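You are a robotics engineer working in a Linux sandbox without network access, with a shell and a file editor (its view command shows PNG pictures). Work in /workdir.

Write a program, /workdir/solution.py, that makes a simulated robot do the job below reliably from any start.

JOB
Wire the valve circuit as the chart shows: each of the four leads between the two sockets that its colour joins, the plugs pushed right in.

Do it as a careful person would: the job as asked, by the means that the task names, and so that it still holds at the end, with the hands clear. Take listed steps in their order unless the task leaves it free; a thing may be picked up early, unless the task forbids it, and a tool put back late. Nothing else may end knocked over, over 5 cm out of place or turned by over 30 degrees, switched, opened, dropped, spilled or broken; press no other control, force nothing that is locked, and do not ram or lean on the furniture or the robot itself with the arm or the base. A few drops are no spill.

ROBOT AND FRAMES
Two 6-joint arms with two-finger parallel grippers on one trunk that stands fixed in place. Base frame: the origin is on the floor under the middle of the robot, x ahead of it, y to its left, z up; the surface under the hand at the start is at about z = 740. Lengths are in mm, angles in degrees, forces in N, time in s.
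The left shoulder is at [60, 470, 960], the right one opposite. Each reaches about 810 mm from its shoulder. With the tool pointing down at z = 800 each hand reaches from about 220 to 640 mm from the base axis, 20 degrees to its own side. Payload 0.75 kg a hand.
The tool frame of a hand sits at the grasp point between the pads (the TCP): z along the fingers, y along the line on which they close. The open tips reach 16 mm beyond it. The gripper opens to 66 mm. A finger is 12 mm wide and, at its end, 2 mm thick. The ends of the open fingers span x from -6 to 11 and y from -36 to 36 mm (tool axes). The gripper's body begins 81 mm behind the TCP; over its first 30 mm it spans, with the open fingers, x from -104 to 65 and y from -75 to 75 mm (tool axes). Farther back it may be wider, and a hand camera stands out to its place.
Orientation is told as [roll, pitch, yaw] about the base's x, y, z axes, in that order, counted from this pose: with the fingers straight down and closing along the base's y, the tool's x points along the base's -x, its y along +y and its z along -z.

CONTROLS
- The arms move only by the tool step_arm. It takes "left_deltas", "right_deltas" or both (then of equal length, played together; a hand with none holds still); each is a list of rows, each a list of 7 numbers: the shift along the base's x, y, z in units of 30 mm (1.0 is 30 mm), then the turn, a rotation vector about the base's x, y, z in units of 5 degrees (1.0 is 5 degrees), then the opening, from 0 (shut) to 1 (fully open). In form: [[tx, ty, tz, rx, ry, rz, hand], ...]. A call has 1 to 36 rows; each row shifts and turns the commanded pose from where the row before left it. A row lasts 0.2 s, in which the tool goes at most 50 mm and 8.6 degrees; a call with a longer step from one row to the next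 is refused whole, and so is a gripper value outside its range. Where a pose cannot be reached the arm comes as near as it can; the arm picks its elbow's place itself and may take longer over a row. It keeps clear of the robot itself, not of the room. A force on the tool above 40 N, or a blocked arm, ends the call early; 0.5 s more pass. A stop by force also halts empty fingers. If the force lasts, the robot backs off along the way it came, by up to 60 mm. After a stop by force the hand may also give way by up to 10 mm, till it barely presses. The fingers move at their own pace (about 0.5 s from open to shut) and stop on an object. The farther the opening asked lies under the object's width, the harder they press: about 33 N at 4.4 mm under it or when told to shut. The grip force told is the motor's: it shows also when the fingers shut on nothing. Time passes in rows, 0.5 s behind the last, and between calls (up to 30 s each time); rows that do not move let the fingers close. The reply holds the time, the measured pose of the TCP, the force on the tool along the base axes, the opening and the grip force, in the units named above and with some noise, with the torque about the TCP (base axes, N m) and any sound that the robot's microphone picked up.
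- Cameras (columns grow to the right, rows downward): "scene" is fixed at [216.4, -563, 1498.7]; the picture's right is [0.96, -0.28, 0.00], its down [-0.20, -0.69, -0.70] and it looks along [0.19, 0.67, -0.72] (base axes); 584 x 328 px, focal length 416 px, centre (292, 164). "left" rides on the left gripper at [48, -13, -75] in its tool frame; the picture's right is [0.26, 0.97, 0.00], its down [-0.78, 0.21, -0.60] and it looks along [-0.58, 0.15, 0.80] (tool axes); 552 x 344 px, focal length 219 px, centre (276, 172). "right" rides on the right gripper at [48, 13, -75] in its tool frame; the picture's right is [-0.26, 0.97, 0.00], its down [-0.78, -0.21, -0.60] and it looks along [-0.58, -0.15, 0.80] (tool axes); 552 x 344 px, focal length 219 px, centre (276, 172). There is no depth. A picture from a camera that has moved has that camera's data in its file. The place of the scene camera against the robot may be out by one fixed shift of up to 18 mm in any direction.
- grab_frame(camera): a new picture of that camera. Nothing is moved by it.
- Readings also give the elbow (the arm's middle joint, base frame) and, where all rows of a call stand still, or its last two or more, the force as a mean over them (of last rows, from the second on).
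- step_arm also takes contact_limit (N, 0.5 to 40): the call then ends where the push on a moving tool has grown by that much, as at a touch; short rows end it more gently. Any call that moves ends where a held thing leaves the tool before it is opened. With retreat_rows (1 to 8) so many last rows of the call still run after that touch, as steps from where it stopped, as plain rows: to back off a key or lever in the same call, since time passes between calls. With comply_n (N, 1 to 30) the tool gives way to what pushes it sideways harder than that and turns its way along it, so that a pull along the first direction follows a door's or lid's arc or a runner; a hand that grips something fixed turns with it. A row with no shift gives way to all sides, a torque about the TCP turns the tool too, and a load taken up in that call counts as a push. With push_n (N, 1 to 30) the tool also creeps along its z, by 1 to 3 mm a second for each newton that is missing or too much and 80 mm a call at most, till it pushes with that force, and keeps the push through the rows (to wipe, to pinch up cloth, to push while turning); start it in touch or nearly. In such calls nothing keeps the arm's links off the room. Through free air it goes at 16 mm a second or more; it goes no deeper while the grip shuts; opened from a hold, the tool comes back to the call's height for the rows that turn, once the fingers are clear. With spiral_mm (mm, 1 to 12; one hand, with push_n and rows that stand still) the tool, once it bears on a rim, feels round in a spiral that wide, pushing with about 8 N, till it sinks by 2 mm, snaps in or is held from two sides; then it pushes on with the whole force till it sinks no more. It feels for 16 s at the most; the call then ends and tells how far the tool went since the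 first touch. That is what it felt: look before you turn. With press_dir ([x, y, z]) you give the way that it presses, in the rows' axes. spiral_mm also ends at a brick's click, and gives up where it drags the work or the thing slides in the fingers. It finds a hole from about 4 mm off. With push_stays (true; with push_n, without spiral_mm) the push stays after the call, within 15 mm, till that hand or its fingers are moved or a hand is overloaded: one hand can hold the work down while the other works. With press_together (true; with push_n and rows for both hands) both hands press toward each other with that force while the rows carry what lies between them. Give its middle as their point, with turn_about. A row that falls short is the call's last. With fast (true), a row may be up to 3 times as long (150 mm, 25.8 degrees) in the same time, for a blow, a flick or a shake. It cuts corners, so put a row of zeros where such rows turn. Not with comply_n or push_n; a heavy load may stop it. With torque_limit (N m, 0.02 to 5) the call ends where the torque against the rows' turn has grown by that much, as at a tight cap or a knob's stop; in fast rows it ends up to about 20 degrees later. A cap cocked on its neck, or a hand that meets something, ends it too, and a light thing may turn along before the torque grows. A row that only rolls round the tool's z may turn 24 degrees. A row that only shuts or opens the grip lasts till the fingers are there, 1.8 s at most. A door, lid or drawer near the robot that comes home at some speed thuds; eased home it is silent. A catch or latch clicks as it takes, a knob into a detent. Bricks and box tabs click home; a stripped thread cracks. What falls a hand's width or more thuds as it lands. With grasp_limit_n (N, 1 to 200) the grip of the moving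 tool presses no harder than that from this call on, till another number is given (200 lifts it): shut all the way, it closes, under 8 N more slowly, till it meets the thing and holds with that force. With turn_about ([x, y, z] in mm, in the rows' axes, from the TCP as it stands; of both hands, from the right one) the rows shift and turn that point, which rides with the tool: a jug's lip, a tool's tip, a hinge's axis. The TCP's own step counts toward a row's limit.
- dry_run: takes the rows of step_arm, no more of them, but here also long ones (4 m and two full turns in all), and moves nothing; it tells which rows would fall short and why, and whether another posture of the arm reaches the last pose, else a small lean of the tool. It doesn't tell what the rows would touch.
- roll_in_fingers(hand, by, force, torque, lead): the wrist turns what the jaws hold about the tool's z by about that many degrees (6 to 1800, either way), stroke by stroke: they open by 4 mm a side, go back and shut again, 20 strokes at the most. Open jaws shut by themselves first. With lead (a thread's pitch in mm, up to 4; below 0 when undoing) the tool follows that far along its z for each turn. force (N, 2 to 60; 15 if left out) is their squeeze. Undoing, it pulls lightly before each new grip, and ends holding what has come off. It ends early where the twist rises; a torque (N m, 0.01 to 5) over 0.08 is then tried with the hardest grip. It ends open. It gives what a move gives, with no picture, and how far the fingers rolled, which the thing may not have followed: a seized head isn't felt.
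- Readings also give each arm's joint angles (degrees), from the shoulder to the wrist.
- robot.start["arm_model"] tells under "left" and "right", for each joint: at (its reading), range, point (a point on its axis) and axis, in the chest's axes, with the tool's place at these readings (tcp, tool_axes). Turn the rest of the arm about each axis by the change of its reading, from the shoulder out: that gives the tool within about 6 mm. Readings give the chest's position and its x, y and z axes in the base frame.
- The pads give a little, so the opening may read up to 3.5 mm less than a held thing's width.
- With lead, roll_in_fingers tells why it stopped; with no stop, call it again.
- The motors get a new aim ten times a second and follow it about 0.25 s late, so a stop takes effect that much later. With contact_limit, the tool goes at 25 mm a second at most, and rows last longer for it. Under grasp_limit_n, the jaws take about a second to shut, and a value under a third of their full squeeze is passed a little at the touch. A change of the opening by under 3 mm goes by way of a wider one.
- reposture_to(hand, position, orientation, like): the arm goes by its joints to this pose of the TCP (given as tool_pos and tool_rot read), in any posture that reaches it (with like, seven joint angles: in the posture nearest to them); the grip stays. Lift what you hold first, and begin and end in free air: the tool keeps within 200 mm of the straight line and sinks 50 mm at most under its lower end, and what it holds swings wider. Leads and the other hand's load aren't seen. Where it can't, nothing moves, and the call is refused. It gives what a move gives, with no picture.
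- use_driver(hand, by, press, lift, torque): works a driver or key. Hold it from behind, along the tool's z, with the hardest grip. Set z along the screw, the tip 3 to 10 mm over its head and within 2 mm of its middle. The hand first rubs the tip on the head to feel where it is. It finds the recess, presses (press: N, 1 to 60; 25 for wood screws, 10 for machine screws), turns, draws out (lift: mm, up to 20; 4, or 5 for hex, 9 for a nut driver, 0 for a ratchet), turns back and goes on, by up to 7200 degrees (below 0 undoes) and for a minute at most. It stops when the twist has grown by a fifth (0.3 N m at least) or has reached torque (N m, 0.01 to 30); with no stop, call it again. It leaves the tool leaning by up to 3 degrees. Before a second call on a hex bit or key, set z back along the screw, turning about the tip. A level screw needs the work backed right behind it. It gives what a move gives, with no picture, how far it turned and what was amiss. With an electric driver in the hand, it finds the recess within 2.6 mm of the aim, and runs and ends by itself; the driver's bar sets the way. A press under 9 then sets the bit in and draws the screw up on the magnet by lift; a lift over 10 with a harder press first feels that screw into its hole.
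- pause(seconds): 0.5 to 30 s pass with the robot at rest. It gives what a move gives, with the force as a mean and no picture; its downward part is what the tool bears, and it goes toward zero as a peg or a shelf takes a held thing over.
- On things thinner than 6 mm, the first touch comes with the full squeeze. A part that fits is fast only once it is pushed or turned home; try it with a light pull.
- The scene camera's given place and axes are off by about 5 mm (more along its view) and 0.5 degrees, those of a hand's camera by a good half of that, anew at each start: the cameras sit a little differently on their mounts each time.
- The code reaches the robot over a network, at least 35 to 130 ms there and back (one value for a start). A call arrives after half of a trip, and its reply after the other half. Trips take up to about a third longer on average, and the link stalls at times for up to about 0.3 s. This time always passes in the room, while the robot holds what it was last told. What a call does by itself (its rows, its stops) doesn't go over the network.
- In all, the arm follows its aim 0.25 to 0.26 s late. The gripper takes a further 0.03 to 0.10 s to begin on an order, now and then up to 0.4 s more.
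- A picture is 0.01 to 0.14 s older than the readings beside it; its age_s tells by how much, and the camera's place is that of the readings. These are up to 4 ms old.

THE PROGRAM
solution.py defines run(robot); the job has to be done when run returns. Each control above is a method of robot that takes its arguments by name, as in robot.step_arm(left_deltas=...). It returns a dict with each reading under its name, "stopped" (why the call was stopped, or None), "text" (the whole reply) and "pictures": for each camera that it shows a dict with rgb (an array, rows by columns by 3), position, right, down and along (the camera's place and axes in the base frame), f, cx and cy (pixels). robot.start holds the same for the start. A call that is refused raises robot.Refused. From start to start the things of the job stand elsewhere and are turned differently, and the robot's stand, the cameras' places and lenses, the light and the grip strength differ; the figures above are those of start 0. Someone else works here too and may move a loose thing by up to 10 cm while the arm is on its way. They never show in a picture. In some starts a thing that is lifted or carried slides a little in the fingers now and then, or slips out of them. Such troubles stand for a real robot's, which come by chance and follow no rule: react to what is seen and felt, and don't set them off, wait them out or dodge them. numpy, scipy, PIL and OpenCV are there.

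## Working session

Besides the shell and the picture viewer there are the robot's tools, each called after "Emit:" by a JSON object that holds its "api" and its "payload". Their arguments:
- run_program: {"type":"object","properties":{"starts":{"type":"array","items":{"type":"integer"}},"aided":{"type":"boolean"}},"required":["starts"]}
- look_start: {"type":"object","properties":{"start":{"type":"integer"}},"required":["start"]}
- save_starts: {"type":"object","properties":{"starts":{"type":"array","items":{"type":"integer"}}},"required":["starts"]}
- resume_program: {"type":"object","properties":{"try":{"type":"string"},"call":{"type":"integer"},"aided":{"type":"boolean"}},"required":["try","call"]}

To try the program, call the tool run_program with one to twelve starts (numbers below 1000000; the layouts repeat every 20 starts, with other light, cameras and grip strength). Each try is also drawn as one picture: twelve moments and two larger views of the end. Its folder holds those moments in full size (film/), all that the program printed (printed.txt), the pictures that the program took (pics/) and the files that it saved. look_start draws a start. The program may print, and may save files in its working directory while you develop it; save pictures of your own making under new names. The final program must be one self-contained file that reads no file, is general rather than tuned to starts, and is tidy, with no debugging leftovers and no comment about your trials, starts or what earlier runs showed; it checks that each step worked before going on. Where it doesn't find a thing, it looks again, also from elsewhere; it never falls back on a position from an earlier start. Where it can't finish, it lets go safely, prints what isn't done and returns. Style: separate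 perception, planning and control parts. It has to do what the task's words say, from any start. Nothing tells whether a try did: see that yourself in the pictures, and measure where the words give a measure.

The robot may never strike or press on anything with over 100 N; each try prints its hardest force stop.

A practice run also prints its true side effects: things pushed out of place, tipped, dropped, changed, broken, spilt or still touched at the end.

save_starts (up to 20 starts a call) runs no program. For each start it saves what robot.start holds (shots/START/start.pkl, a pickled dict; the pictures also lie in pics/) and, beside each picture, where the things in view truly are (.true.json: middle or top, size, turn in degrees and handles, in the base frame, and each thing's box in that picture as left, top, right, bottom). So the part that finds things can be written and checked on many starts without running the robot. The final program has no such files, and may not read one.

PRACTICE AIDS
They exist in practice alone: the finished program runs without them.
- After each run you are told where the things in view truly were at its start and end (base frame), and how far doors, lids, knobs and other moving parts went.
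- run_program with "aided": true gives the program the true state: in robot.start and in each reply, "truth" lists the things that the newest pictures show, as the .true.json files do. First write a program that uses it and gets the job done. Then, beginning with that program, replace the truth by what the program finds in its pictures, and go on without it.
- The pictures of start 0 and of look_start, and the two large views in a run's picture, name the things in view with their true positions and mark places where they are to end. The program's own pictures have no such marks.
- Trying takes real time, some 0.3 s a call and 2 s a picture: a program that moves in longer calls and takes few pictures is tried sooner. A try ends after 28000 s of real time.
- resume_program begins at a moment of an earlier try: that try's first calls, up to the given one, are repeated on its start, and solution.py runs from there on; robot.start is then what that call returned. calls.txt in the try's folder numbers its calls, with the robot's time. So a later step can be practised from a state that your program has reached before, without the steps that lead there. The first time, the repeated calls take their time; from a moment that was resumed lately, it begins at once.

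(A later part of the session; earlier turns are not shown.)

```bash
cd /workdir && cat src/d_plug.py
```

```text
def colour_share(rgb, colour, ground):
    """How surely each pixel has a lead's colour, from 0 to 1; ground is the table's colour."""
    r, g, b = np.moveaxis((rgb + 6.0) / (ground + 6.0), -1, 0)
    if colour == "red":
        lead = np.log(r / g) - np.maximum(np.log(g / b) - 0.25, 0.0) * 1.6
        return np.clip(lead / 0.9, 0, 1)
    if colour == "green":
        return np.clip(np.log(g / np.maximum(r, b)) / 0.55, 0, 1)
    if colour == "blue":
        return np.clip((np.log(b / np.maximum(r, g)) - 0.3) / 0.55, 0, 1)
    top, low = np.maximum(np.maximum(r, g), b), np.minimum(np.minimum(r, g), b)
    return np.clip((0.7 - top) / 0.36, 0, 1) * np.clip((0.26 - top + low) / 0.12, 0, 1)


@dataclass
class View:
    """A picture with what is needed to measure in it."""
    picture: Picture
    camera: Pose
    tool: Pose
    ground: np.ndarray    # the table's colour
    on_rail: bool         # whether the camera's pose comes from the rail in this very picture

    @cached_property
    def shares(self):
        return {name: colour_share(self.picture.rgb, name, self.ground).astype(np.float32) for name in COLOURS}

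    def shows(self, points):
        ahead = (points - self.camera.p) @ self.camera.R[:, 2] > 1
        return bool(np.all(ahead & self.picture.shows(self.picture.project(self.camera, points))))


def hull_of(picture, camera, points):
    return cv2.convexHull(picture.project(camera, points).astype(np.float32))


def outline_of(picture, camera, pose, parts):
    """Points on the joint outline of convex parts, in the parts' own frame, and their normals in the picture."""
    hulls = [hull_of(picture, camera, pose(part)) for part in parts]
    points, normals = [], []
    for part, own in zip(parts, hulls):
        pixels = picture.project(camera, pose(part))
        order = cv2.convexHull(pixels.astype(np.float32), returnPoints=False).ravel()
        for a, b in zip(order, np.roll(order, -1)):
            edge = pixels[b] - pixels[a]
            count = int(np.clip(round(np.linalg.norm(edge) / 1.5), 1, 60))
            for share in (np.arange(count) + 0.5) / count:
                pixel = tuple(pixels[a] + share * edge)
                if all(hull is own or cv2.pointPolygonTest(hull, pixel, True) < -1.5 for hull in hulls):
                    points.append(part[a] + share * (part[b] - part[a]))
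                    normals.append([edge[1], -edge[0]])
    return np.array(points).reshape(-1, 3), unit(np.array(normals).reshape(-1, 2))


@dataclass
class Fit:
    pose: Pose
    covariance: np.ndarray
    points: np.ndarray    # where the outline was found, in the thing's own frame
    share: float          # of the outline that was found


def fit_outline(picture, camera, outline, accept, prior, spread, reach):
    """Pose of a thing from the edges near outline(pose), or None."""
    pose, blur = prior, 0.0
    weight = np.linalg.inv(block_diag(spread, 0.25 ** 2))
    for widest in (reach, 0.5 * reach + 0.75, 2.0, 1.5):
        points, normals = outline(pose)
        if len(points) < 12:
            return None
        pixels = picture.project(camera, pose(points))
        offsets, found = find_edges(picture, pixels, normals, widest, accept)
        if found.sum() < 12:
            return None
        points, normals = points[found], normals[found]
        edges = pixels[found] + normals * offsets[found, None]
        for _ in range(4):
            miss = ((edges - picture.project(camera, pose(points))) * normals).sum(axis=1) - blur
            trust = 1 / (1 + (miss / (0.45 * widest)) ** 2) ** 2 / 0.6 ** 2
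            jacobian = -np.einsum("ni,nij->nj", normals, picture.pose_jacobian(camera, pose(points), pose.p))
            jacobian = np.column_stack([jacobian, np.ones(len(points))])
            covariance = np.linalg.inv(weight + jacobian.T * trust @ jacobian)
            step = covariance @ (jacobian.T @ (trust * miss) + weight @ np.r_[pose.step_to(prior), -blur])
            pose, blur = pose.moved(step[:6]), blur + step[6]
    good = np.abs(miss) < 0.9
    fit = Fit(pose, covariance[:6, :6], points[good], good.sum() / len(found))
    fit.debug = (edges, miss, blur, points, normals)
    return fit


def fit_fingers(picture, mount, opening):
    """The camera's pose in the tool's frame from the outline of the open fingers, or None."""
    def outline(pose):
        ends = [finger[:2].reshape(-1, 3) for finger in finger_sections(opening)]
        points, normals = outline_of(picture, mount, pose, ends)
        return points[points[:, 2] > -22], normals[points[:, 2] > -22]

    def accept(inner, outer):
        return inner.max(axis=2) < np.minimum(100, 0.7 * outer.max(axis=2))

    fit = fit_outline(picture, mount, outline, accept, IDENTITY,
                      np.diag([3.0] * 3 + [0.05] * 3) ** 2, 18.0)
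    return fit.pose.inverse() @ mount if fit is not None and fit.share > 0.6 else None


def fit_plug(view, colour, prior, spread, reach, front=np.inf):
    """A plug's pose near the prior from its outline, as far forward as front; or None."""
    picture, camera, ground = view.picture, view.camera, view.ground

    def outline(pose):
        points, normals = outline_of(picture, camera, pose, [plug_rings(PLUG_BODY), plug_rings(PLUG_SLEEVE)])
        used = (points[:, 0] > -24) & (points[:, 0] < front)
        return points[used], normals[used]

    def accept(inner, outer):
        clear = (colour_share(outer, colour, ground) < 0.45) & ((outer / ground).max(axis=-1) > 0.45)
        return clear & (colour_share(inner, colour, ground) > 0.55)

    return fit_outline(picture, camera, outline, accept, prior, spread, reach)


def plug_likeness(picture, camera, own, foreign, centres, axes):
    """How well plugs lying at the centres along the axes explain the colour masks: 1 at best."""
    across = unit(np.cross(axes, centres - camera.p))
    sight = np.abs((unit(centres - camera.p) * axes).sum(axis=1))
    overhang = PLUG_RADIUS * sight / np.sqrt(1.001 - sight ** 2)

    def share(places, wanted, beyond=0.0):
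        x, y = np.array(places, float).T
        x = x + beyond * overhang[:, None]
        pixels = picture.project(camera, centres[:, None] + x[..., None] * axes[:, None] + y[:, None] * across[:, None])
        value = picture.sample(pixels, own)
        known = picture.shows(pixels) * (1 - picture.sample(pixels, foreign) * wanted)
        return (((value if wanted else 1 - value) * known).sum(axis=1) + 0.5 * (1 - known).sum(axis=1)) / len(places)

    body = share(list(itertools.product(range(-12, 13, 4), (-3.8, 0, 3.8))), True)
    sleeve = share([(-19, 0), (-22, 0), (-25, 0), (-29, 0)], True, -0.5)
    beside = share(list(itertools.product(range(-12, 13, 6), (-10, 10))), False)
    ahead = share(list(itertools.product((19.5, 23, 27), (-3.5, 0, 3.5))), False, 1.0)
    behind = share(list(itertools.product((-20, -24, -28), (-6.5, 6.5))), False, -1.0)
    return 1 - 1.6 * (1 - body) - 0.4 * (1 - sleeve) - 0.7 * (1 - beside) - 0.5 * (1 - ahead) - 0.35 * (1 - behind)


LYING_SPREAD = np.diag([8.0, 8.0, 0.8, 1.5, 1.5, 15.0]) ** 2


@dataclass(eq=False)
class Plug:
    """A plug that lies on the table."""
    colour: str
    pose: Pose
    likeness: float


def on_bench(points):
    """Whether places on the table lie before or beside the modules."""
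    x, y = points[..., 0], np.abs(points[..., 1])
    return (x > -350) & (y < 390) & (x < np.where(y > MODULE_Y[0] + FACE_HALF_WIDTH, 110, -6))


def table_colour(picture, camera):
    """The table's colour in this picture, or None."""
    x, y = np.meshgrid(np.linspace(-300, -20, 40), np.linspace(-340, 340, 70))
    points = np.stack([x, y, np.full_like(x, TABLE_Z)], axis=-1)
    pixels = picture.project(camera, points)
    colours = picture.sample(pixels)[picture.shows(pixels) & ((points - camera.p) @ camera.R[:, 2] > 1)]
    return np.median(colours, axis=0) if len(colours) >= 20 else None


def find_plugs(view, colour):
    """The plugs of a colour that lie on the table."""
    picture, camera = view.picture, view.camera
    own = view.shares[colour]
    foreign = np.max([share for name, share in view.shares.items() if name != colour], axis=0)
    depth = cv2.distanceTransform(((own > 0.5) & (picture.hidden == 0)).astype(np.uint8), cv2.DIST_L2, 5)
    places = picture.on_level(camera, np.argwhere(depth > 2)[:, ::-1].astype(float), LYING_Z)
    thickness = depth[depth > 2] * ((places - camera.p) @ camera.R[:, 2]) / picture.f
    cores = places[(thickness > 4.0) & (thickness < 14.0) & on_bench(places)]
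    cells = np.unique(np.round(cores[:, :2] / 2.0), axis=0)
    cells = np.unique((cells[:, None] + np.array([[0, 0], [2, 0], [-2, 0], [0, 2], [0, -2]])).reshape(-1, 2), axis=0)
    if not len(cells):
        return []
    centres = np.column_stack([2.0 * cells, np.full(len(cells), LYING_Z)])[:20000]
    yaws = np.arange(0.0, 360.0, 10.0)
    likeness = np.array([plug_likeness(picture, camera, own, foreign, centres,
                                       np.tile(rotation([0, 0, yaw])[:, 0], (len(centres), 1))) for yaw in yaws])
    best, best_yaw = likeness.max(axis=0), yaws[likeness.argmax(axis=0)]
    plugs = []
    while best.max() > 0.3 and len(plugs) < 4:
        k = best.argmax()
        guess = lying_plug(*centres[k, :2], best_yaw[k])
        fit = fit_plug(view, colour, guess, LYING_SPREAD, 3.0 * picture.f / np.linalg.norm(guess.p - camera.p) + 1.0)
        if fit is not None and fit.share > 0.35:
            score = plug_likeness(picture, camera, own, foreign, fit.pose.p[None], fit.pose.R[None, :, 0])[0]
            if score > 0.3 and all(np.linalg.norm(fit.pose.p - plug.pose.p) > 10 for plug in plugs):
                plugs.append(Plug(colour, fit.pose, score))
        local = guess.inverse()(centres)
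        best[(np.abs(local[:, 0]) < 26) & (np.abs(local[:, 1]) < 10)] = 0
    return plugs


def fit_held_plug(view, colour, held):
    """The plug's pose in the tool's frame, near an earlier one, or None. It can only slide between the pads."""
    axes = block_diag(view.tool.R, view.tool.R)
    spread = axes @ np.diag([4.0, 0.4, 1.5, 0.3, 6.0, 0.5]) ** 2 @ axes.T
    fit = fit_plug(view, colour, view.tool @ held, spread, 7.0)
    if fit is not None: debug('held', held.step_to(view.tool.inverse() @ fit.pose), round(fit.share, 2))
    return view.tool.inverse() @ fit.pose if fit is not None and fit.share > 0.2 else None


def plug_depth(view, colour, socket):
    """How deep the pin of a plug of this colour is in the socket; None if no such plug shows there."""
    spread = np.diag([6.0, 0.7, 0.4, 0.3, 1.5, 1.5]) ** 2
    front = 5.0 if colour == "black" else np.inf    # a black plug's front merges with the socket
    fits = [fit_plug(view, colour, plug_in_socket(socket, depth), spread, 4.0, front) for depth in (PIN_LENGTH, 11.0, 6.0)]
    depths = [(fit.share, fit.pose(PIN_TIP)[0]) for fit in fits
              if fit is not None and fit.share > 0.35 and (np.abs(fit.points[:, 0]) > 14).sum() >= 7]
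    return max((pair for pair in depths if pair[1] < PIN_LENGTH + 2.5), default=(0.0, None))[1]


# How much red, green and blue a line of each colour takes from the paper.
INKS = unit(np.array([[0.45, 1.0, 1.0], [1.0, 1.0, 1.0], [1.0, 0.9, 0.45], [1.0, 0.7, 0.95]]))


def chart_face(view):
    """The chart that leans behind the modules, seen square on at about a pixel a mm, with its paper at 1; NaN where hidden."""
    y, up = np.meshgrid(np.arange(380.0, -380.0, -1.0), np.arange(350.0, 110.0, -1.0))
    lean = np.radians(25.0)
    pixels = view.picture.project(view.camera, np.stack([110 + up * np.sin(lean), y, TABLE_Z + up * np.cos(lean)], axis=-1))
    face = view.picture.sample(pixels)
    palest = face.min(axis=2)
    paper = np.maximum(np.median(face[palest >= np.percentile(palest, 92)], axis=0), 1.0)
    return np.where(view.picture.shows(pixels)[..., None], face / paper, np.nan)


def chart_dots(face):
    """The dots from which a line runs down over the paper: (contrast, column, row, box colour, line colour)."""
    smooth = cv2.GaussianBlur(face, (5, 5), 2.0)
    around = np.array([np.roll(smooth, shift, (0, 1)) for shift in ((0, 13), (0, -13), (9, 9), (9, -9), (11, 0))])
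    contrast = np.linalg.norm(around - smooth, axis=3).min(axis=0) - np.linalg.norm(around[0] - around[1], axis=2)
    peaks = (contrast > 0.33) & (contrast == ndimage.maximum_filter(np.nan_to_num(contrast), 21))
    for row, column in np.argwhere(peaks[:-45, 20:-20]) + [0, 20]:
        below = face[row + 28:row + 42, column - 15:column + 16].mean(axis=0)
        paper = np.median(below, axis=0)
        ink = 1 - below[9 + below[9:22].sum(axis=1).argmin()] / np.maximum(paper, 0.01)
        if np.abs(paper - 1).max() < 0.13 and np.linalg.norm(ink) > 0.25:
            yield contrast[row, column], column, row, around[:2, row, column].mean(axis=0), COLOURS[np.argmax(INKS @ ink)]


def read_chart(view, module_hues):
    """The (socket, colour) pairs that the chart shows: two dots side by side in a box of a module's colour."""
    dots = sorted(chart_dots(chart_face(view)), key=lambda dot: dot[1])
    pairs = []
    for module in range(len(MODULE_Y)):
        own = [dot for dot in dots for distances in [np.linalg.norm(module_hues - unit(dot[3]), axis=1)]
               if distances.argmin() == module and distances.min() < 0.14]
        couples = [(left[0] + right[0], left[4], right[4]) for left, right in itertools.combinations(own, 2)
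                   if 30 < right[1] - left[1] < 62 and abs(right[2] - left[2]) < 8]
        if couples:
            pairs += zip((2 * module, 2 * module + 1), max(couples)[1:])
    return pairs
```

```bash
cd /workdir && cat src/e_model.py src/f_plan.py
```

```text
class Kinematics:
    """An arm's six joints, in the base frame."""

    def __init__(self, model, chest):
        self.joints = [i for i, axis in enumerate(model["axis"]) if np.linalg.norm(axis) > 0.5]
        self.zero = np.array(model["at"])[self.joints]
        self.limits = np.array(model["range"])[self.joints]
        self.axes = unit(np.array(model["axis"])[self.joints]) @ chest.R.T
        self.points = chest(np.array(model["point"])[self.joints])
        self.tool = chest @ Pose(Rotation.from_matrix(np.transpose(model["tool_axes"])).as_matrix(),
                                 np.array(model["tcp"], float))
        self.shoulder, elbow, wrist = self.points[[1, 2, 4]]
        self.wrist = self.tool.inverse()(wrist)
        self.length = np.linalg.norm(elbow - self.shoulder) + np.linalg.norm(wrist - elbow)

    def chain(self, q):
        """Tool pose, and the joints' axes and points."""
        turns = rotation(self.axes * (q - self.zero)[:, None])
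        link, axes, points = IDENTITY, [], []
        for turn, axis, point in zip(turns, self.axes, self.points):
            axes.append(link.R @ axis)
            points.append(link(point))
            link = link @ Pose(turn, point - turn @ point)
        return link @ self.tool, np.array(axes), np.array(points)

    def pose(self, q):
        return self.chain(q)[0]

    def jacobian(self, q, point=None):
        """Shift of a point of the tool (mm) and turn of the tool (degrees) per degree of each joint."""
        tool, axes, points = self.chain(q)
        return np.vstack([np.radians(np.cross(axes, (tool.p if point is None else point) - points)).T, axes.T])

    def load(self, q):
        """The lever on each joint of a weight in the hand, in a measure of about 1 at the shoulder."""
        tool, axes, points = self.chain(q)
        return np.radians(np.cross(axes, tool([0, 0, -110.0]) - points))[:, 2] / 10.0

    def solve(self, goal, q):
        """Joint angles near q for the pose, or None."""
        for _ in range(40):
            tool, axes, points = self.chain(q)
            miss = tool.step_to(goal)
            if np.abs(miss).max() < 0.005:
                return q
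            jacobian = np.vstack([np.radians(np.cross(axes, tool.p - points)).T, axes.T])
            step = np.linalg.solve(jacobian.T @ jacobian + 1e-3 * np.eye(6), jacobian.T @ miss)
            q = q + step * min(1.0, 20.0 / np.abs(step).max())
        return None


class Calibration:
    """Kalman estimate of the rail's place and of what the arms' readings leave out.

    Per arm these are the joints' zero errors, their bending under weight, and the camera's seat on the hand.
    """
    ARM_SPREAD = np.r_[1.5, 1.0, 1.0, 4.0, 3.0, 3.0, [0.4] * 2, [1.5] * 2, [3.0] * 3, [0.3] * 3]
    PICTURE_NOISE = np.diag([0.5, 0.5, 0.5, 0.15, 0.15, 0.15]) ** 2

    def __init__(self, kinematics):
        self.kinematics = kinematics
        self.parts = {"left": slice(4, 20), "right": slice(20, 36)}
        self.state = np.r_[530.0, 0.0, TABLE_HEIGHT - TABLE_Z, 0.0, np.zeros(32)]
        self.covariance = np.diag(np.r_[40.0, 100.0, 0.3, 6.0, self.ARM_SPREAD, self.ARM_SPREAD]) ** 2

    @property
    def rail(self):
        return self._rail(self.state)

    @staticmethod
    def _rail(state):
        return Pose(rotation([0, 0, state[3]]), state[:3])

    def joint_error(self, side, q, state=None):
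        errors = (self.state if state is None else state)[self.parts[side]]
        return errors[:6] + np.r_[0, errors[6:10], 0] * self.kinematics[side].load(q)

    def true_tool(self, side, q, state=None):
        state = self.state if state is None else state
        return self._rail(state).inverse() @ self.kinematics[side].pose(q + self.joint_error(side, q, state))

    def true_mount(self, side, mount, state=None):
        return mount.moved((self.state if state is None else state)[self.parts[side]][10:])

    def seat_camera(self, side, shift):
        """Take in how far the camera truly sits from its given place on the hand."""
        index = np.r_[self.parts[side]][10:13]
        total = self.covariance[np.ix_(index, index)] + 0.4 ** 2 * np.eye(3)
        gain = self.covariance[:, index] @ np.linalg.inv(total)
        self.state = self.state + gain @ (shift - self.state[index])
        self.covariance = self.covariance - gain @ total @ gain.T

    def _camera(self, side, q, mount, state):
        return self.true_tool(side, q, state) @ self.true_mount(side, mount, state)

    def _linearise(self, side, q, mount, state):
        camera = self._camera(side, q, mount, state)
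        jacobian = np.zeros((6, len(state)))
        for k in np.r_[:4, self.parts[side]]:
            jacobian[:, k] = camera.step_to(self._camera(side, q, mount, state + 0.01 * np.eye(len(state))[k])) / 0.01
        return camera, jacobian

    def predict(self, side, q, mount):
        """The camera's pose in the rail's frame and its covariance."""
        camera, jacobian = self._linearise(side, q, mount, self.state)
        return camera, jacobian @ self.covariance @ jacobian.T + self.PICTURE_NOISE

    def learn(self, side, q, mount, camera, covariance):
        state = self.state
        for _ in range(3):
            expected, jacobian = self._linearise(side, q, mount, state)
            total = jacobian @ self.covariance @ jacobian.T + covariance + self.PICTURE_NOISE
            gain = self.covariance @ jacobian.T @ np.linalg.inv(total)
            state = self.state + gain @ (expected.step_to(camera) + jacobian @ (state - self.state))
        self.state = state
        self.covariance = self.covariance - gain @ total @ gain.T



class Bench:
    """What is known of the wiring, the plugs on the table and those in the sockets."""

    def __init__(self):
        self.hues = np.zeros((4, 3))    # of the modules' fronts
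        self.votes = Counter()          # (socket, colour), as read from the chart
        self.lying = []
        self.taken = set()

    def note_chart(self, view):
        hues = unit(face_colours(view.picture, view.camera) / view.ground)
        self.hues = np.where(np.isnan(hues), self.hues, hues)
        self.votes.update(read_chart(view, self.hues))

    @property
    def wiring(self):
        """Each socket's colour; None until the chart has shown two sockets for every lead."""
        wiring = {int(socket): colour for (socket, colour), _ in reversed(self.votes.most_common())}
        return wiring if Counter(wiring.values()) == Counter(2 * COLOURS) else None

    def open_sockets(self, colour):
        return [socket for socket, wanted in self.wiring.items() if wanted == colour and socket not in self.taken]

    def note_plugs(self, view):
        """Bring the list of lying plugs up to date; returns those that this view shows."""
        seen = [plug for colour in COLOURS if self.wiring is None or self.open_sockets(colour)
                for plug in find_plugs(view, colour) if not self._in_socket(view, plug)]
        lying = []
        for colour in COLOURS:
            plugs = [plug for plug in seen if plug.colour == colour]
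            for old in (plug for plug in self.lying if plug.colour == colour):
                if all(np.linalg.norm(old.pose.p - new.pose.p) > 20 for new in plugs):
                    in_sight = view.shows(old.pose(np.outer([-35, -15, 0, 15, 25], FORWARD)))
                    old.likeness *= 0.4 if in_sight else 0.97
                    plugs += [old] * int(old.likeness > 0.2)
            count = 2 if self.wiring is None else len(self.open_sockets(colour))
            lying += sorted(plugs, key=lambda plug: -plug.likeness)[:count]
        self.lying = lying
        debug('seen', [(p.colour, p.pose.p[:2].round(), round(p.pose.heading), round(float(p.likeness), 2)) for p in seen])
        return seen

    def _in_socket(self, view, plug):
        """Whether what looks like a lying plug is one in a socket, on the same line of sight."""
        sight = unit(plug.pose.p - view.camera.p)
        return any(np.linalg.norm(np.cross(plug_in_socket(socket).p - view.camera.p, sight)) < 14
                   for socket in self.taken if self.wiring[socket] == plug.colour)


# ======================================================================================
# Planning
# ======================================================================================

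GRASP_OPENING, LOOK_OPENING = 20.0, 30.0
HOVER = 45.0


@dataclass
class Grasp:
    """How a hand takes a lying plug. A negative pitch leans it back; turn 180 takes the plug the other way round."""
    side: str
    pitch: float
    roll: float
    turn: float = 0.0

    def tool(self, plug):
        """The tool's pose with the pads beside the plug's middle and the fingertips on the table."""
        lean = rotation([0, 0, plug.heading + self.turn]) @ rotation([self.roll, 0, 0]) @ rotation([0, self.pitch, 0])
        tool = Pose(lean @ TOOL_DOWN, plug.p - lean @ TOOL_DOWN @ PAD)
        return tool.shifted(tool.R[:, 2] * -tip_height(tool, GRASP_OPENING) / tool.R[2, 2])


@dataclass
class Step:
    """Take a plug and put it into a socket, or else lay it down on a spot from which it can be plugged in."""
    cost: float
    plug: Plug
    grasp: Grasp
    socket: int
    spot: Pose = None


def tip_height(tool, opening):
    return tool(finger_sections(opening)[:, 0].reshape(-1, 3))[:, 2].min() - TABLE_Z


def between_pads(tool, plug):
    """The plug's pose in the tool's frame once the pads have centred and aligned it."""
    held = tool.inverse() @ plug
    axis = unit(held.R[:, 0] * [1, 0, 1])
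    across = LEFT * -np.sign(axis[0])
    return Pose(np.column_stack([axis, across, np.cross(axis, across)]), held.p * [1, 0, 1])


def hand_points(opening):
    """Points on the fingers and on the gripper's body, in the tool's frame."""
    sections = finger_sections(opening)
    fingers = [sections[:, :-1] + share * np.diff(sections, axis=1) for share in np.arange(0, 1, 0.125)]
    body = itertools.product(np.linspace(-104, 65, 9), np.linspace(-75, 75, 7), [-81.0])
    return np.vstack([np.reshape(fingers, (-1, 3)), list(body)])


class Planner:
    """Chooses the order of the plugs, the hand for each and how it leans."""
    PITCHES = {-12.0: 0.0, -20.0: 0.3, -4.0: 0.5, -28.0: 1.2}    # with their costs
    RELAY_COST = 3.0
    # Boxes round the modules, their fittings and the chart: least and greatest corner.
    FIXED = [[[0, -243, TABLE_Z], [90, 243, FACE_TOP]], [[14, -243, 0], [90, 243, 62]], [[150, -330, 0], [330, 330, 270]]]

    def __init__(self, calibration, bench):
        self.calibration, self.bench = calibration, bench

    def clearance(self, points):
        plugs = [[SOCKETS[socket] - [44, 6, 6], SOCKETS[socket] + [0, 6, 6]] for socket in self.bench.taken]
        least, greatest = np.array(self.FIXED + plugs).transpose(1, 0, 2)[:, :, None]
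        return np.linalg.norm(np.maximum(np.maximum(least - points, points - greatest), 0), axis=2).min()

    def strain(self, side, tool):
        """Cost of stretching the arm to a pose; infinite where it is too short."""
        arm = self.calibration.kinematics[side]
        spare = arm.length - np.linalg.norm(self.calibration.rail(tool(arm.wrist)) - arm.shoulder)
        return (max(0.0, 75.0 - spare) / 40.0) ** 2 if spare > 16.0 else np.inf

    def allows(self, side, tool, opening, margin=2.0):
        """Whether the joints' ranges and the things on the table allow a pose."""
        if self.clearance(tool(hand_points(opening))) < margin:
            return False
        arm = self.calibration.kinematics[side]
        q = arm.solve(self.calibration.rail @ tool, arm.zero)
        return q is not None and bool(np.all((q > arm.limits[:, 0] + [9, 9, 9, 9, 9, 9]) & (q < arm.limits[:, 1] - [9, 3, 9, 9, 9, 9])))

    def _cheapest(self, side, options, opening):
        """Of (cost, tool pose, choice), the cheapest allowed as (cost, choice)."""
        options = [(cost + self.strain(side, tool), tool, choice) for cost, tool, choice in options]
        for cost, tool, choice in sorted(options, key=lambda option: option[0]):
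            if np.isfinite(cost) and self.allows(side, tool, opening):
                return cost, choice
        return np.inf, None

    def grasps(self, side, plug, turn=0.0):
        """The best grasp for each pitch that works, with its cost."""
        found = []
        for pitch, cost in self.PITCHES.items():
            grasps = [Grasp(side, pitch, roll, turn) for roll in (0.0, 10.0, -10.0)]
            found.append(self._cheapest(side, [(cost + abs(grasp.roll) / 12, grasp.tool(plug), grasp)
                                               for grasp in grasps], GRASP_OPENING))
        return [option for option in found if option[1] is not None]

    def roll_for(self, side, held, socket):
        """How far to lean the hand sideways at a socket, with the cost."""
        return self._cheapest(side, [((roll / 22) ** 2, plug_in_socket(socket, roll=roll) @ held.inverse(), roll)
                                     for roll in np.arange(-30.0, 31.0, 10.0)], LOOK_OPENING)

    def direct(self, plug, socket):
        """The cheapest grasp with which one hand takes a plug to a socket, with the cost."""
        options = [(cost + self.roll_for(side, between_pads(grasp.tool(plug), plug), socket)[0], grasp)
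                   for side in SIDES for cost, grasp in self.grasps(side, plug)]
        return min(options, key=lambda option: option[0], default=(np.inf, None))

    def crowding(self, spot, plug):
        """Cost of laying a plug on a spot among the other plugs and their leads."""
        cost = 0.0
        ends = spot(np.outer([-60, -25, 0, 30], FORWARD))
        for other in self.bench.lying:
            if other is not plug:
                line = other.pose(np.outer(np.arange(-120, 31, 10), FORWARD))
                distances = np.linalg.norm(ends[1:, None] - line, axis=2).min(axis=0)
                cost += 20.0 * (distances[-6:].min() < 30) + 1.5 * max(0.0, 1 - distances.min() / 25)
        for socket in self.bench.taken:
            cost += self.burial(socket, spot)
            if self.bench.wiring[socket] == plug.colour and np.linalg.norm(ends[0] - SOCKETS[socket]) > 380:
                cost += 20.0
        return cost

    def spot_for(self, side, held, plug, socket, pick_up=None):
        """Where to lay a held plug so that a hand can take it to the socket, with the cost."""
        spots = [lying_plug(x, y, yaw) for x in (-75, -100, -130, -160, -200) for y in range(-260, 261, 20)
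                 for yaw in ((0,) if held.R[0, 0] < 0 else (-60, 60))]
        hands = [hand for hand in SIDES if np.isfinite(self.roll_for(hand, between_pads(
            Grasp(hand, -20.0, 0.0).tool(spots[0]), spots[0]), socket)[0])] or list(SIDES)
        options = []
        for spot in spots:
            onward = min(self.strain(hand, Grasp(hand, -16.0, 0.0).tool(spot)) for hand in hands)
            cost = self.strain(side, spot @ held.inverse()) + onward
            if np.isfinite(cost):
                cost += self.crowding(spot, plug) + np.linalg.norm(spot.p - plug.pose.p) / 400
                options.append((cost, spot))
        for cost, spot in sorted(options, key=lambda option: option[0])[:25]:
            if self.allows(side, spot @ held.inverse(), LOOK_OPENING) and np.isfinite(self.direct(spot, socket)[0]):
                return cost, spot
        return np.inf, None

    def relay(self, plug, socket):
        """The step that first lays a plug where a hand can take it to the socket."""
        for turn in (0.0, 180.0):
            options = [option for side in SIDES for option in self.grasps(side, plug.pose, turn)]
            for cost, grasp in sorted(options, key=lambda option: option[0])[:3]:
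                held = between_pads(grasp.tool(plug.pose), plug.pose)
                more, spot = self.spot_for(grasp.side, held, plug, socket)
                if spot is not None:
                    return Step(self.RELAY_COST + cost + more, plug, grasp, socket, spot)
        return None

    @staticmethod
    def burial(socket, plug):
        """How much a plug in the socket, and the lead that hangs from it, would hinder taking a lying plug."""
        x, y, _ = plug.p - SOCKETS[socket]
        return max(0.0, 1 - abs(y) / 45) * np.interp(x, [-220, -110, -70], [0.5, 2.0, 12.0])

    def next_step(self, setbacks):
        """The cheapest next step, or None; setbacks counts the failures of each colour."""
        direct = {(plug, socket): self.direct(plug.pose, socket)
                  for plug in self.bench.lying for socket in self.bench.open_sockets(plug.colour)}
        effort = {pair: min(cost, 2 * self.RELAY_COST) + np.linalg.norm(pair[0].pose.p - SOCKETS[pair[1]]) / 300
                  for pair, (cost, _) in direct.items()}

        def rank(pair):
            plug, socket = pair
            mates = [(other, place) for other, place in effort if other.colour == plug.colour]
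            together = [effort[a] + effort[b] for a, b in itertools.combinations(mates, 2) if a[0] is not b[0] and a[1] != b[1]]
            own = [effort[pair] + effort[b] for b in mates if b[0] is not plug and b[1] != socket]
            regret = own[0] - min(together) if own else 0.0
            buried = sum(self.burial(socket, other.pose) for other in self.bench.lying if other is not plug)
            return regret + buried + 0.1 * effort[pair] + 2.0 * setbacks[plug.colour] - plug.likeness

        for plug, socket in sorted(direct, key=rank):
            cost, grasp = direct[plug, socket]
            relay = self.relay(plug, socket) if cost > self.RELAY_COST + 1.5 else None
            if relay is not None and relay.cost < cost:
                return relay
            if grasp is not None and np.isfinite(cost):
                return Step(cost, plug, grasp, socket)
        return None

    def way(self, start, goal, opening, held=None):
        """Poses that lead from start to goal above the plugs, the leads and the modules."""
        points = hand_points(opening)
        points = points if held is None else np.vstack([points, held(np.outer([-26, 0, 32], FORWARD))])
        for height in (45.0, 70.0, 100.0):
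            first, last = (pose.shifted(UP * max(0.0, height - pose.p[2])) for pose in (start, goal))
            step = first.step_to(last)
            if all(self.clearance(first.moved(step * share)(points)) > 10 for share in np.linspace(0, 1, 12)):
                break
        return [first] * int(first.p[2] > start.p[2] + 3) + [last] * int(last.p[2] > goal.p[2] + 3) + [goal]
```

```bash
cd /workdir && cat src/g_arm.py src/h_job.py
```

```text
# ======================================================================================
# Control
# ======================================================================================

class Setback(Exception):
    """A step did not work."""


class Arm:
    """Moves one hand to true poses and looks through its camera.

    A joint comes to rest within SLACK of its aim less its droop, on the side that it came from.
    """
    SLACK = np.array([0.23, 0.8, 0.55, 0.1, 0.15, 0.35])
    DROOP = np.array([0.0, 1.5, 0.5, 2.0, 2.0, 0.0])
    STIFFNESS = np.array([1.6, 2.4, 3.0, 0.9, 2.1, 1.0])    # N m per degree

    def __init__(self, robot, side, calibration):
        self.robot, self.side, self.calibration = robot, side, calibration
        self.kinematics = calibration.kinematics[side]
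        self._read(robot.start)
        picture = Picture(robot.start["pictures"][side])
        self.mount = self.kinematics.pose(self.q).inverse() @ picture.read_pose
        self.ground = np.median(picture.rgb, axis=(0, 1))
        self.aim = self._rest_aim(self.q)
        self.grip = self.opening
        self.trim = IDENTITY    # what the last picture adds to the calibrated pose
        self.camera_seated = self.rail_found = False

    def _read(self, reply):
        self.opening = reply[f"{self.side}_opening"]
        self.q = np.array(reply[f"{self.side}_joint angles"])[self.kinematics.joints]
        self._refine(tool_pose(reply[f"{self.side}_tool_pos"], reply[f"{self.side}_tool_rot"]))

    def _refine(self, read_tool):
        q = self.kinematics.solve(read_tool, self.q)
        self.q = self.q if q is None else q

    def _rest_aim(self, q):
        return q + self.DROOP * self.kinematics.load(q)

    @property
    def tool(self):
        return self.calibration.true_tool(self.side, self.q) @ self.trim

    def _jacobian(self, q, point):
        """Motion of a point of the tool per degree of each joint."""
        q = q + self.calibration.joint_error(self.side, q)
        axes = self.calibration.rail.R.T
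        return block_diag(axes, axes) @ self.kinematics.jacobian(q, self.kinematics.pose(q)(point))

    def _joints_for(self, goal, near):
        """The joints' readings with the tool truly at the goal."""
        q = self.kinematics.solve(self.calibration.rail @ goal @ self.trim.inverse(), near)
        if q is None:
            raise Setback(f"the {self.side} arm does not reach its goal")
        return q - self.calibration.joint_error(self.side, q)

    def _run(self, aims, stride, learn, opening=None, rest=1):
        """Play straight lines through the aims (joint angles), then learn from where the arm came to rest."""
        self.grip = self.grip if opening is None else opening
        grip = [min(1.0, self.grip / FULL_OPENING)]
        rows, aim, expected = [], self.aim, self.q
        for target in aims:
            pose = self.kinematics.pose(aim)
            step = pose.step_to(self.kinematics.pose(target))
            count = max(1, int(np.ceil(max(np.linalg.norm(step[:3]) / stride, np.linalg.norm(step[3:]) / 7.5))))
            rows += [list(step / count / np.repeat([30.0, 5.0], 3)) + grip] * count
            for k in range(1, count + 1):
                aim = self.kinematics.solve(pose.moved(step * k / count), aim)
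                if aim is None:
                    raise Setback(f"the {self.side} arm cannot follow its path")
                middle = 2 * aim - self._rest_aim(aim)
                expected = np.clip(expected, middle - self.SLACK, middle + self.SLACK)
        rows += [[0.0] * 6 + grip] * rest
        for first in range(0, len(rows), 36):
            reply = self.robot.step_arm(**{f"{self.side}_deltas": rows[first:first + 36]})
            self._read(reply)
            if reply["stopped"]:
                self.aim = self._rest_aim(self.q)
                raise Setback(f"the {self.side} arm was stopped: {reply['stopped']}")
        self.aim = aim + learn * (self.q - expected)

    def _lead(self, q, start, end):
        """The aim at q that takes up the slack for going from start to end."""
        step = self.kinematics.pose(start).step_to(self.kinematics.pose(end))
        turns = np.linalg.lstsq(self.kinematics.jacobian(q), step, rcond=1e-4)[0]
        return self._rest_aim(q) + self.SLACK * np.clip(turns / 0.2, -1, 1)

    def go(self, *goals, opening=None, stride=30.0):
        """Through free air by way of the goals."""
        path = [self.q]
        for goal in goals:
            path.append(self._joints_for(goal, path[-1]))
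        aims = [self._lead(path[0], *path[:2])] + [self._lead(end, start, end) for start, end in zip(path, path[1:])]
        self._run(aims, stride, 1.0, opening)

    def steer(self, goal, point, direction, learn=0.5, opening=None):
        """A short, exact step of a point of the tool along a line of approach, turning no joint against it."""
        jacobian = self._jacobian(self.q, point)
        wanted = np.r_[goal(point) - self.tool(point), self.tool.step_to(goal)[3:]]
        way = np.sign(np.linalg.solve(jacobian, wanted + np.r_[12 * direction, 0, 0, 0]))
        weight = block_diag(np.eye(3) - 0.8 * np.outer(direction, direction), 0.35 * np.eye(3))
        q = self.q + way * nnls(weight @ jacobian * way, weight @ wanted)[0]
        self._run([self._rest_aim(q) + self.SLACK * way], 5.0, learn, opening)

    def press(self, point, direction, force, advance):
        """Aim so that the soft joints, that much farther on, give a force along the direction alone."""
        jacobian = self._jacobian(self.q, point)
        turns = np.linalg.solve(jacobian, np.r_[direction, 0, 0, 0])
        torque = np.degrees(jacobian[:3].T @ direction) * force / 1000
        aim = self._rest_aim(self.q + advance * turns) + self.SLACK * np.sign(turns) + torque / self.STIFFNESS
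        self._run([aim], 5.0, 0.0, rest=2)

    def relax(self):
        """Take all force off the tool without moving it."""
        self._run([self._rest_aim(self.q)], 12.0, 0.0)

    def set_opening(self, opening):
        self._run([], 1.0, 0.0, opening, rest=3)

    def look(self, taken):
        """Take a picture; the rail in it refines the calibration. taken are the sockets with a plug."""
        picture = Picture(self.robot.grab_frame(camera=self.side)["pictures"][self.side])
        self._refine(picture.read_pose @ self.mount.inverse())
        calibration = self.calibration
        if not self.camera_seated and self.opening > 60:
            seat = fit_fingers(picture, self.mount, self.opening)
            if seat is not None:
                calibration.seat_camera(self.side, seat.p - self.mount.p)
                self.camera_seated = True
        picture.hide_fingers(calibration.true_mount(self.side, self.mount), self.opening)
        prior, spread = calibration.predict(self.side, self.q, self.mount)
        rough = match_sockets(picture, prior, spread) if np.diag(spread)[:3].max() > 3.5 ** 2 else prior
        fit = track_rail(picture, prior, spread, rough, taken) if rough else None
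        on_rail = fit is not None and (self.rail_found or fit.whole)
        if on_rail:
            self.rail_found = True
            calibration.learn(self.side, self.q, self.mount, fit.measured, fit.covariance)
        mount = calibration.true_mount(self.side, self.mount)
        if on_rail:
            self.trim = calibration.true_tool(self.side, self.q).inverse() @ fit.camera @ mount.inverse()
        debug('look', self.side, fit and (fit.edges, fit.whole, prior.step_to(fit.camera), self.trim.p))
        camera = self.tool @ mount
        ground = table_colour(picture, camera)
        self.ground = self.ground if ground is None else ground
        return record(View(picture, camera, self.tool, self.ground, on_rail))


class Wiring:
    """The job: look, then take one plug after the other to its socket, then check them all."""
    MOST_STEPS = 45
    SEATED = PIN_LENGTH - 1.5
    # Where to try the pin, (y, z) from where the socket should be.
    TRIES = ((0.0, 0.0), (0.0, 0.0), (0.0, -2.0), (0.0, 2.0), (2.0, 0.0), (-2.0, 0.0))

    def __init__(self, robot):
        chest = Pose(np.transpose(robot.start["chest axes"]), np.array(robot.start["chest position"]))
        self.calibration = Calibration({side: Kinematics(robot.start["arm_model"][side], chest) for side in SIDES})
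        self.arms = {side: Arm(robot, side, self.calibration) for side in SIDES}
        self.bench = Bench()
        self.planner = Planner(self.calibration, self.bench)
        self.arm = self.arms["right"]    # the one that may be over the table
        self.held = None                 # the plug's pose in its tool's frame
        self.setbacks = Counter()

    # ---- moving and looking

    def from_base(self, position, angles):
        return self.calibration.rail.inverse() @ tool_pose(position, angles)

    def travel(self, goal, opening=None):
        self.arm.go(*self.planner.way(self.arm.tool, goal, max(self.arm.opening, opening or 0), self.held), opening=opening)

    def park(self):
        self.travel(self.from_base([280, SIDES[self.arm.side] * 380, 1000], [0, 0, 0]))

    def use(self, side):
        if side != self.arm.side:
            self.park()
            self.arm = self.arms[side]

    def look(self):
        return self.arm.look(self.bench.taken)

    def view_from(self, x, y, z, pitch, side=None):
        """Look with open fingers from a place, or from as near to it as a hand gets."""
        side = side or ("left" if self.calibration.rail([x, y, z])[1] > 0 else "right")
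        pose = tool_pose([x, y, z], [0, pitch, 0])
        while self.planner.strain(side, pose) > 1.5:
            pose = pose.shifted(10 * SIDES[side] * LEFT - 5 * FORWARD)
        self.use(side)
        self.travel(pose, FULL_OPENING)
        return self.look()

    def survey(self):
        """Find the rail with each hand's camera, then read the chart."""
        for side, sign in SIDES.items():
            self.use(side)
            for x, y, z, yaw in ((290, 30, 935, -10), (260, -20, 910, -20), (300, 150, 930, 0), (240, 40, 960, -10)):
                self.travel(self.from_base([x, sign * y, z], [0, -50, sign * yaw]), FULL_OPENING)
                view = self.look()
                if view.on_rail:
                    break
            else:
                raise Setback(f"the {side} camera does not find the modules")
            self.bench.note_chart(view)
            self.bench.note_plugs(view)
            self.bench.note_chart(self.view_from(-130, sign * 80, 80, -50, side))
            self.bench.note_plugs(self.view_from(-190, sign * 170, 90, -15, side))
        for y in (0, -70, -140, -210, 70, 140, 210):
            if self.bench.wiring is None:
                self.bench.note_chart(self.view_from(-120, y, 90, -55))
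        if self.bench.wiring is None:
            raise Setback("the chart cannot be read")
        debug('wiring', sorted(self.bench.wiring.items()), self.calibration.state)

    def search(self):
        """Look over the table until every plug that is still to go in has been found."""
        sign = SIDES[self.arm.side]
        places = [(x, way * y) for way in (sign, -sign) for x, y in ((-180, 60), (-160, 240), (-290, 120))]
        for x, y in places:
            self.bench.note_plugs(self.view_from(x, y, 90, -12))
            if len(self.bench.lying) == len(SOCKETS) - len(self.bench.taken):
                break

    # ---- handling a plug

    def pick(self, plug, grasp):
        """Take up a lying plug and lift it; False if it does not lie as planned."""
        self.use(grasp.side)
        arm = self.arm
        self.travel(grasp.tool(plug.pose).shifted(HOVER * UP), LOOK_OPENING)
        seen = [new for new in self.bench.note_plugs(self.look()) if new.colour == plug.colour
                and np.all(np.abs(plug.pose.step_to(new.pose)[[0, 1, 5]]) < [10, 10, 12])]
        if not seen:
            self.bench.lying = [other for other in self.bench.lying if other is not plug]
            return False
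        plug, pose = seen[0], seen[0].pose
        arm.steer(grasp.tool(pose).shifted(25 * UP), PAD, -UP)
        for height in (13, -4):
            fit = fit_plug(self.look(), plug.colour, pose, LYING_SPREAD, 5.0) if height > 0 else None
            if height > 0 and (fit is None or fit.share < 0.3):
                raise Setback(f"the {plug.colour} plug is no longer under the hand")
            pose = fit.pose if fit else pose
            arm.steer(grasp.tool(pose).shifted(height * UP), PAD, -UP, 0.5 * (height > 0), GRASP_OPENING)
            debug('down', height, grasp.tool(pose).step_to(arm.tool))
        view = self.look()
        fit = fit_plug(view, plug.colour, pose, LYING_SPREAD / 4, 4.0)
        debug('tips', tip_height(view.tool, arm.opening), fit and (pose.step_to(fit.pose), fit.share))
        if tip_height(view.tool, arm.opening) > 4.5:
            raise Setback(f"the fingers do not get down beside the {plug.colour} plug")
        pose = fit.pose if fit is not None and fit.share > 0.3 else pose
        arm.set_opening(0.0)
        debug('shut', arm.opening)
        if not 10.0 < arm.opening < 13.2:
            raise Setback(f"the fingers do not close on the {plug.colour} plug alone")
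        self.held = between_pads(view.tool, lying_plug(*pose.p[:2], pose.heading))
        self.bench.lying = [other for other in self.bench.lying if other is not plug]
        arm.go(arm.tool.shifted(15 * UP - 8 * FORWARD), stride=15.0)
        return True

    def check_held(self, colour):
        """Look whether the plug is still in the fingers, and follow it if it has slid."""
        held = fit_held_plug(self.look(), colour, self.held) if self.arm.opening > 9.0 else None
        if held is None:
            raise Setback(f"the {colour} plug does not sit in the fingers")
        if np.linalg.norm(held(PIN_TIP) - self.held(PIN_TIP)) > 1.6 or np.abs(self.held.step_to(held)).max() > 3.5:
            debug('SLID')
            self.held = between_pads(IDENTITY, held)

    def lay_down(self, spot):
        goal = spot @ self.held.inverse()
        goal = goal.shifted(UP * max(0.0, -tip_height(goal, 2 * PLUG_RADIUS)))
        self.travel(goal.shifted(20 * UP))
        for height in (8, -3):
            self.arm.steer(goal.shifted(height * UP), PAD, -UP, 0.0)
        self.let_go()

    def let_go(self):
        """Open the fingers and draw them off the plug."""
        self.arm.relax()
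        self.arm.set_opening(LOOK_OPENING)
        self.held = None
        tool = self.arm.tool
        self.arm.go(tool.shifted(-22 * tool.R[:, 2] - 3 * FORWARD), tool.shifted(50 * UP - 30 * FORWARD), stride=15.0)

    def pin(self, socket):
        """Where the held plug's tip is from the socket's mouth."""
        return (self.arm.tool @ self.held)(PIN_TIP) - SOCKETS[socket]

    def push_home(self, socket):
        """Push ever harder while the pin goes in; False if it only bears on the front."""
        tip, before = self.held(PIN_TIP), -np.inf
        for force, least in ((6, 0.9), (10, 3.0), (13, 3.0), (16, 3.0), (19, 3.0), (22, 3.0)):
            depth = self.pin(socket)[0]
            self.arm.press(tip, FORWARD, force, 2.0 if depth < 3 else np.clip(PIN_LENGTH - depth, 0.0, 8.0))
            depth = self.pin(socket)[0]
            debug('press', force, self.pin(socket))
            if depth < least:
                return False
            if depth > self.SEATED and depth < before + 0.7 and force >= 13:
                break
            before = depth
        return True

    def insert(self, socket, colour):
        arm = self.arm
        roll = self.planner.roll_for(arm.side, self.held, socket)[1] or 0.0

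        def goal(depth, offset=(0.0, 0.0)):
            return plug_in_socket(socket, depth, roll).shifted(np.r_[0.0, offset]) @ self.held.inverse()

        self.travel(goal(-45))
        self.check_held(colour)
        for offset in self.TRIES:
            arm.go(goal(-22, offset))
            self.check_held(colour)
            tip = self.held(PIN_TIP)
            for depth in (-14, -8, -4, -3, -2):
                arm.steer(goal(depth, offset), tip, FORWARD)
                debug('steer', depth, self.pin(socket))
                if depth >= -4 and np.linalg.norm(self.pin(socket)[1:] - offset) < 0.9:
                    break
            arm.steer(goal(2, offset), tip, FORWARD, 0.0)
            debug('touch', self.pin(socket))
            if self.push_home(socket):
                self.bench.taken.add(socket)
                self.let_go()
                return
            debug('MISS')
            arm.relax()
            arm.go(arm.tool.shifted(-35 * FORWARD), stride=12.0)
        raise Setback(f"the {colour} plug does not find its socket")

    def push_again(self, socket, depth):
        """Take hold of a plug that is not right in and push it home."""
        plug = plug_in_socket(socket, depth)
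        model = lying_plug(0, 0, 0)
        held = between_pads(Grasp("left", -20.0, 0.0).tool(model), model).shifted([-3.0, 0.0, -3.0])
        _, side, roll = min((cost, side, roll) for side in SIDES for cost, roll in [self.planner.roll_for(side, held, socket)])
        self.use(side)
        goal = plug_in_socket(socket, depth, roll) @ held.inverse()
        down = goal.R[:, 2]
        self.travel(goal.shifted(-45 * down), LOOK_OPENING)
        self.look()
        for height in (25, 12, 0):
            self.arm.steer(goal.shifted(-height * down), PAD, down)
        self.arm.set_opening(0.0)
        if 10.0 < self.arm.opening < 13.2:
            self.held = between_pads(self.arm.tool, plug)
            self.push_home(socket)
        self.let_go()

    def secure(self, socket, view):
        """See that the socket's plug is right in, looking again and pushing again as needed."""
        colour = self.bench.wiring[socket]
        for x, y in ((-45, 0), (-65, 20), (-65, -20), (-45, 0), (None, None)):
            depth = plug_depth(view, colour, socket) if view.on_rail else None
            debug('depth', socket, colour, depth)
            if depth is not None and depth > self.SEATED:
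                return
            if depth is not None:
                self.push_again(socket, depth)
            if x is not None:
                view = self.view_from(x, SOCKET_Y[socket] + y, 55, -15)
        if depth is None:
            self.bench.taken.discard(socket)
        raise Setback(f"the {colour} plug is not seen right in its socket")

    # ---- the whole job

    def do(self, step):
        colour = step.plug.colour
        debug('STEP', colour, step.plug.pose.p[:2], round(step.plug.pose.heading), step.grasp, step.socket, round(step.cost, 1), step.spot and step.spot.p)
        try:
            if not self.pick(step.plug, step.grasp):
                return
            if step.spot is None:
                self.insert(step.socket, colour)
            else:
                self.travel(step.spot.shifted(40 * UP) @ self.held.inverse())
                self.lay_down(step.spot)
        except Setback:
            self.setbacks[colour] += 1
            self.free_hand(step)
            raise
        view = self.look()
        self.bench.note_plugs(view)
        if step.spot is None:
            self.secure(step.socket, view)

    def free_hand(self, step):
        """After a setback: lay down what the hand still holds, and draw back."""
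        if self.held is not None and self.arm.opening > 3.0:
            self.held = between_pads(step.grasp.tool(step.plug.pose), step.plug.pose)
            spot = self.planner.spot_for(self.arm.side, self.held, step.plug, step.socket)[1]
            self.lay_down(spot or step.plug.pose)
        else:
            self.let_go()
        self.bench.note_plugs(self.look())

    def inspect(self):
        """Look at all the plugs once more."""
        for module in sorted(range(4), key=lambda m: -SIDES[self.arm.side] * MODULE_Y[m]):
            for socket in (2 * module, 2 * module + 1):
                if socket % 2 == 0:
                    view = self.view_from(-45, MODULE_Y[module], 60, -18)
                self.secure(socket, view)

    def run(self):
        """Returns whether every plug was seen right in."""
        self.survey()
        for _ in range(self.MOST_STEPS):
            try:
                if len(self.bench.taken) == len(SOCKETS):
                    self.inspect()
                    return True
                step = self.planner.next_step(self.setbacks)
                if step is None:
                    self.search()
                else:
                    self.do(step)
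            except Setback as setback:
                print(f"Setback: {setback}.")
        return False


def run(robot):
    job = Wiring(robot)
    try:
        done = job.run()
    except (Setback, robot.Refused) as reason:
        print(f"Giving up: {reason}.")
        done = False
    job.park()
    print("All eight plugs are right in." if done else f"Not done: sockets {sorted(set(range(8)) - job.bench.taken)}")
```

```bash
cd /workdir && cat rec.py replay.py pics.py dbg.sh t_seat.py; ls shots/0 shots/0/pics
```

```text
"""dev wrapper: records all calls and replies"""
import pickle,numpy as np,time
np.set_printoptions(precision=1,suppress=True,linewidth=220)
class Rec:
    def __init__(s,robot):
        s.r=robot; s.start=robot.start; s.Refused=robot.Refused; s.log=[dict(robot.start,kind='start')]; s.st=dict(robot.start); s.tag=''; s.n=0; s.lines=[]
    def __getattr__(s,name):
        f=getattr(s.r,name)
        def call(**kw):
            out=f(**kw); s.n+=1
            if name=='grab_frame':
                e=dict(s.st,kind='pic',cam=kw['camera'],tag=s.tag,n=s.n); e.update(pictures=out['pictures'],truth=out.get('truth')); s.log.append(e)
            else:
                s.log.append(dict(out,kind='move',name=name,args=kw,tag=s.tag,n=s.n))
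                if name!='dry_run': s.st.update(out)
            return out
        return call
    def note(s,**kw): s.log[-1].update(kw)
    def say(s,t):
        line=f"[{s.n} p{sum(e['kind']=='pic' for e in s.log)-1} t{s.st['time_s']:.0f}] {t}"; s.lines.append(line)
    def save(s):
        pickle.dump(s.log,open('log.pkl','wb')); open('debug.txt','w').write('\n'.join(s.lines)+'\n')
from pics import *
import prog
from prog import *
np.set_printoptions(precision=1,suppress=True,linewidth=220)
def views(run):
    L=load(run); P=piclist(L); V={}
    for i,e in enumerate(P):
        if 'camera' not in e: continue
        k=e['cam']; pic=Picture(e['pictures'][k]); cam=Pose(*e['camera']); tool=Pose(*e['tool'])
        pic.hide_fingers(tool.inverse()@cam,e[k+'_opening'])
        V[i]=View(pic,cam,tool,e['ground'],e['on_rail'])
    return L,P,V
def flat_chart(v):
    y, up = np.meshgrid(np.arange(380.0, -380.0, -1.0), np.arange(350.0, 110.0, -1.0))
    lean = np.radians(25.0)
    plane = np.stack([110 + up * np.sin(lean), y, TABLE_Z + up * np.cos(lean)], axis=-1)
    return v.picture.sample(v.picture.project(v.camera, plane))
import sys,pickle,glob,cv2,numpy as np
from montage import montage
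def rundir(run):
    run=str(run); a=run.split('_')
    return glob.glob(f'/workdir/runs/{int(a[0]):03d}_'+(f'start{a[1]}' if len(a)>1 else '*'))[0]
def load(run): return pickle.load(open(rundir(run)+'/log.pkl','rb'))
def piclist(log): return [e for e in log if e['kind']=='pic']
def upright(e): 
    im=e['pictures'][e['cam']]['rgb']
    return np.ascontiguousarray(im[::-1,::-1,::-1] if e['cam']!='scene' else im[...,::-1])
if __name__=='__main__':
    P=piclist(load(sys.argv[1])); idx=eval(sys.argv[2]) if len(sys.argv)>2 and sys.argv[2]!='all' else range(len(P))
    cols=int(sys.argv[3]) if len(sys.argv)>3 else 3; sc=float(sys.argv[4]) if len(sys.argv)>4 else 1.0
    montage([upright(P[i]) for i in idx],'/workdir/view/p.png',cols,sc,[f"{i} {P[i]['tag']}" for i in idx])
#!/bin/bash
# usage: dbg.sh RUN START [pattern]
f=$(ls -d runs/$(printf %03d $1)_start$2)/debug.txt
grep -E "${3:-STEP|SETBACK|MISS|SLID|depth|Trace|Error}" $f | sed "s/Grasp(side=//; s/pitch=//; s/roll=//; s/turn=//" | cut -c1-${4:-170}
import re,sys,glob,numpy as np
np.set_printoptions(precision=1,suppress=True,linewidth=200)
rows=[]
for f in sorted(sum([glob.glob(f'runs/{int(r):03d}_*/debug.txt') for r in sys.argv[1:]],[])):
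    cur=None
    for l in open(f):
        if 'STEP' in l:
            m=re.search(r"STEP (\w+).*side='(\w+)', pitch=(\S+),",l); cur=dict(c=m[1],side=m[2],pitch=float(m[3]),slid=0,miss=0,tot=np.zeros(6))
        elif '] held' in l: cur['h']=np.array(re.search(r'held \[(.*?)\]',l)[1].split(),float)
        elif 'SLID' in l: cur['slid']+=1; cur['tot']+=cur['h']; cur['h']=np.zeros(6)
        elif 'MISS' in l: cur['miss']+=1
        elif '] press' in l: cur['p']=np.array(re.search(r'\[([^\[]*?)\]\s*$',l)[1].split(),float)
        elif '] depth' in l and cur and 'p' in cur and 'None' not in l:
            def up(h):
                t=np.radians(cur['pitch']); return h[0]*np.sin(t)-h[2]*np.cos(t)-32*np.radians(h[4])
            print(f[5:15],cur['c'][:3],cur['side'][0],cur['pitch'],'slid',cur['slid'],'miss',cur['miss'],'applied up %.1f'%up(cur['tot']),'residual up %.1f y %.1f'%(up(cur['h']),cur['h'][1]),'true up %.1f y %.1f'%(-cur['p'][2],-cur['p'][1]),'depth',cur['p'][0])
            rows.append((up(cur['tot'])+up(cur['h']),up(cur['tot'])-cur['p'][2],cur['h'][1],-cur['p'][1])); cur=None
R=np.array(rows); print('fit vs true up: corr %.2f'%np.corrcoef(R[:,0],R[:,1])[0,1],'grasp err mean %.2f sd %.2f'%(R[:,1].mean(),R[:,1].std()),'fit err mean %.2f sd %.2f'%((R[:,1]-R[:,0]).mean(),(R[:,1]-R[:,0]).std()),np.polyfit(R[:,0],R[:,1],1)*10)
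print('y corr %.2f'%np.corrcoef(R[:,2],R[:,3])[0,1],R[:,3].std().round(2),(R[:,3]-R[:,2]).std().round(2))
shots/0:
pics
start.pkl

shots/0/pics:
000_left.json
000_left.png
000_left.true.json
000_right.json
000_right.png
000_right.true.json
000_scene.json
000_scene.png
000_scene.true.json
```

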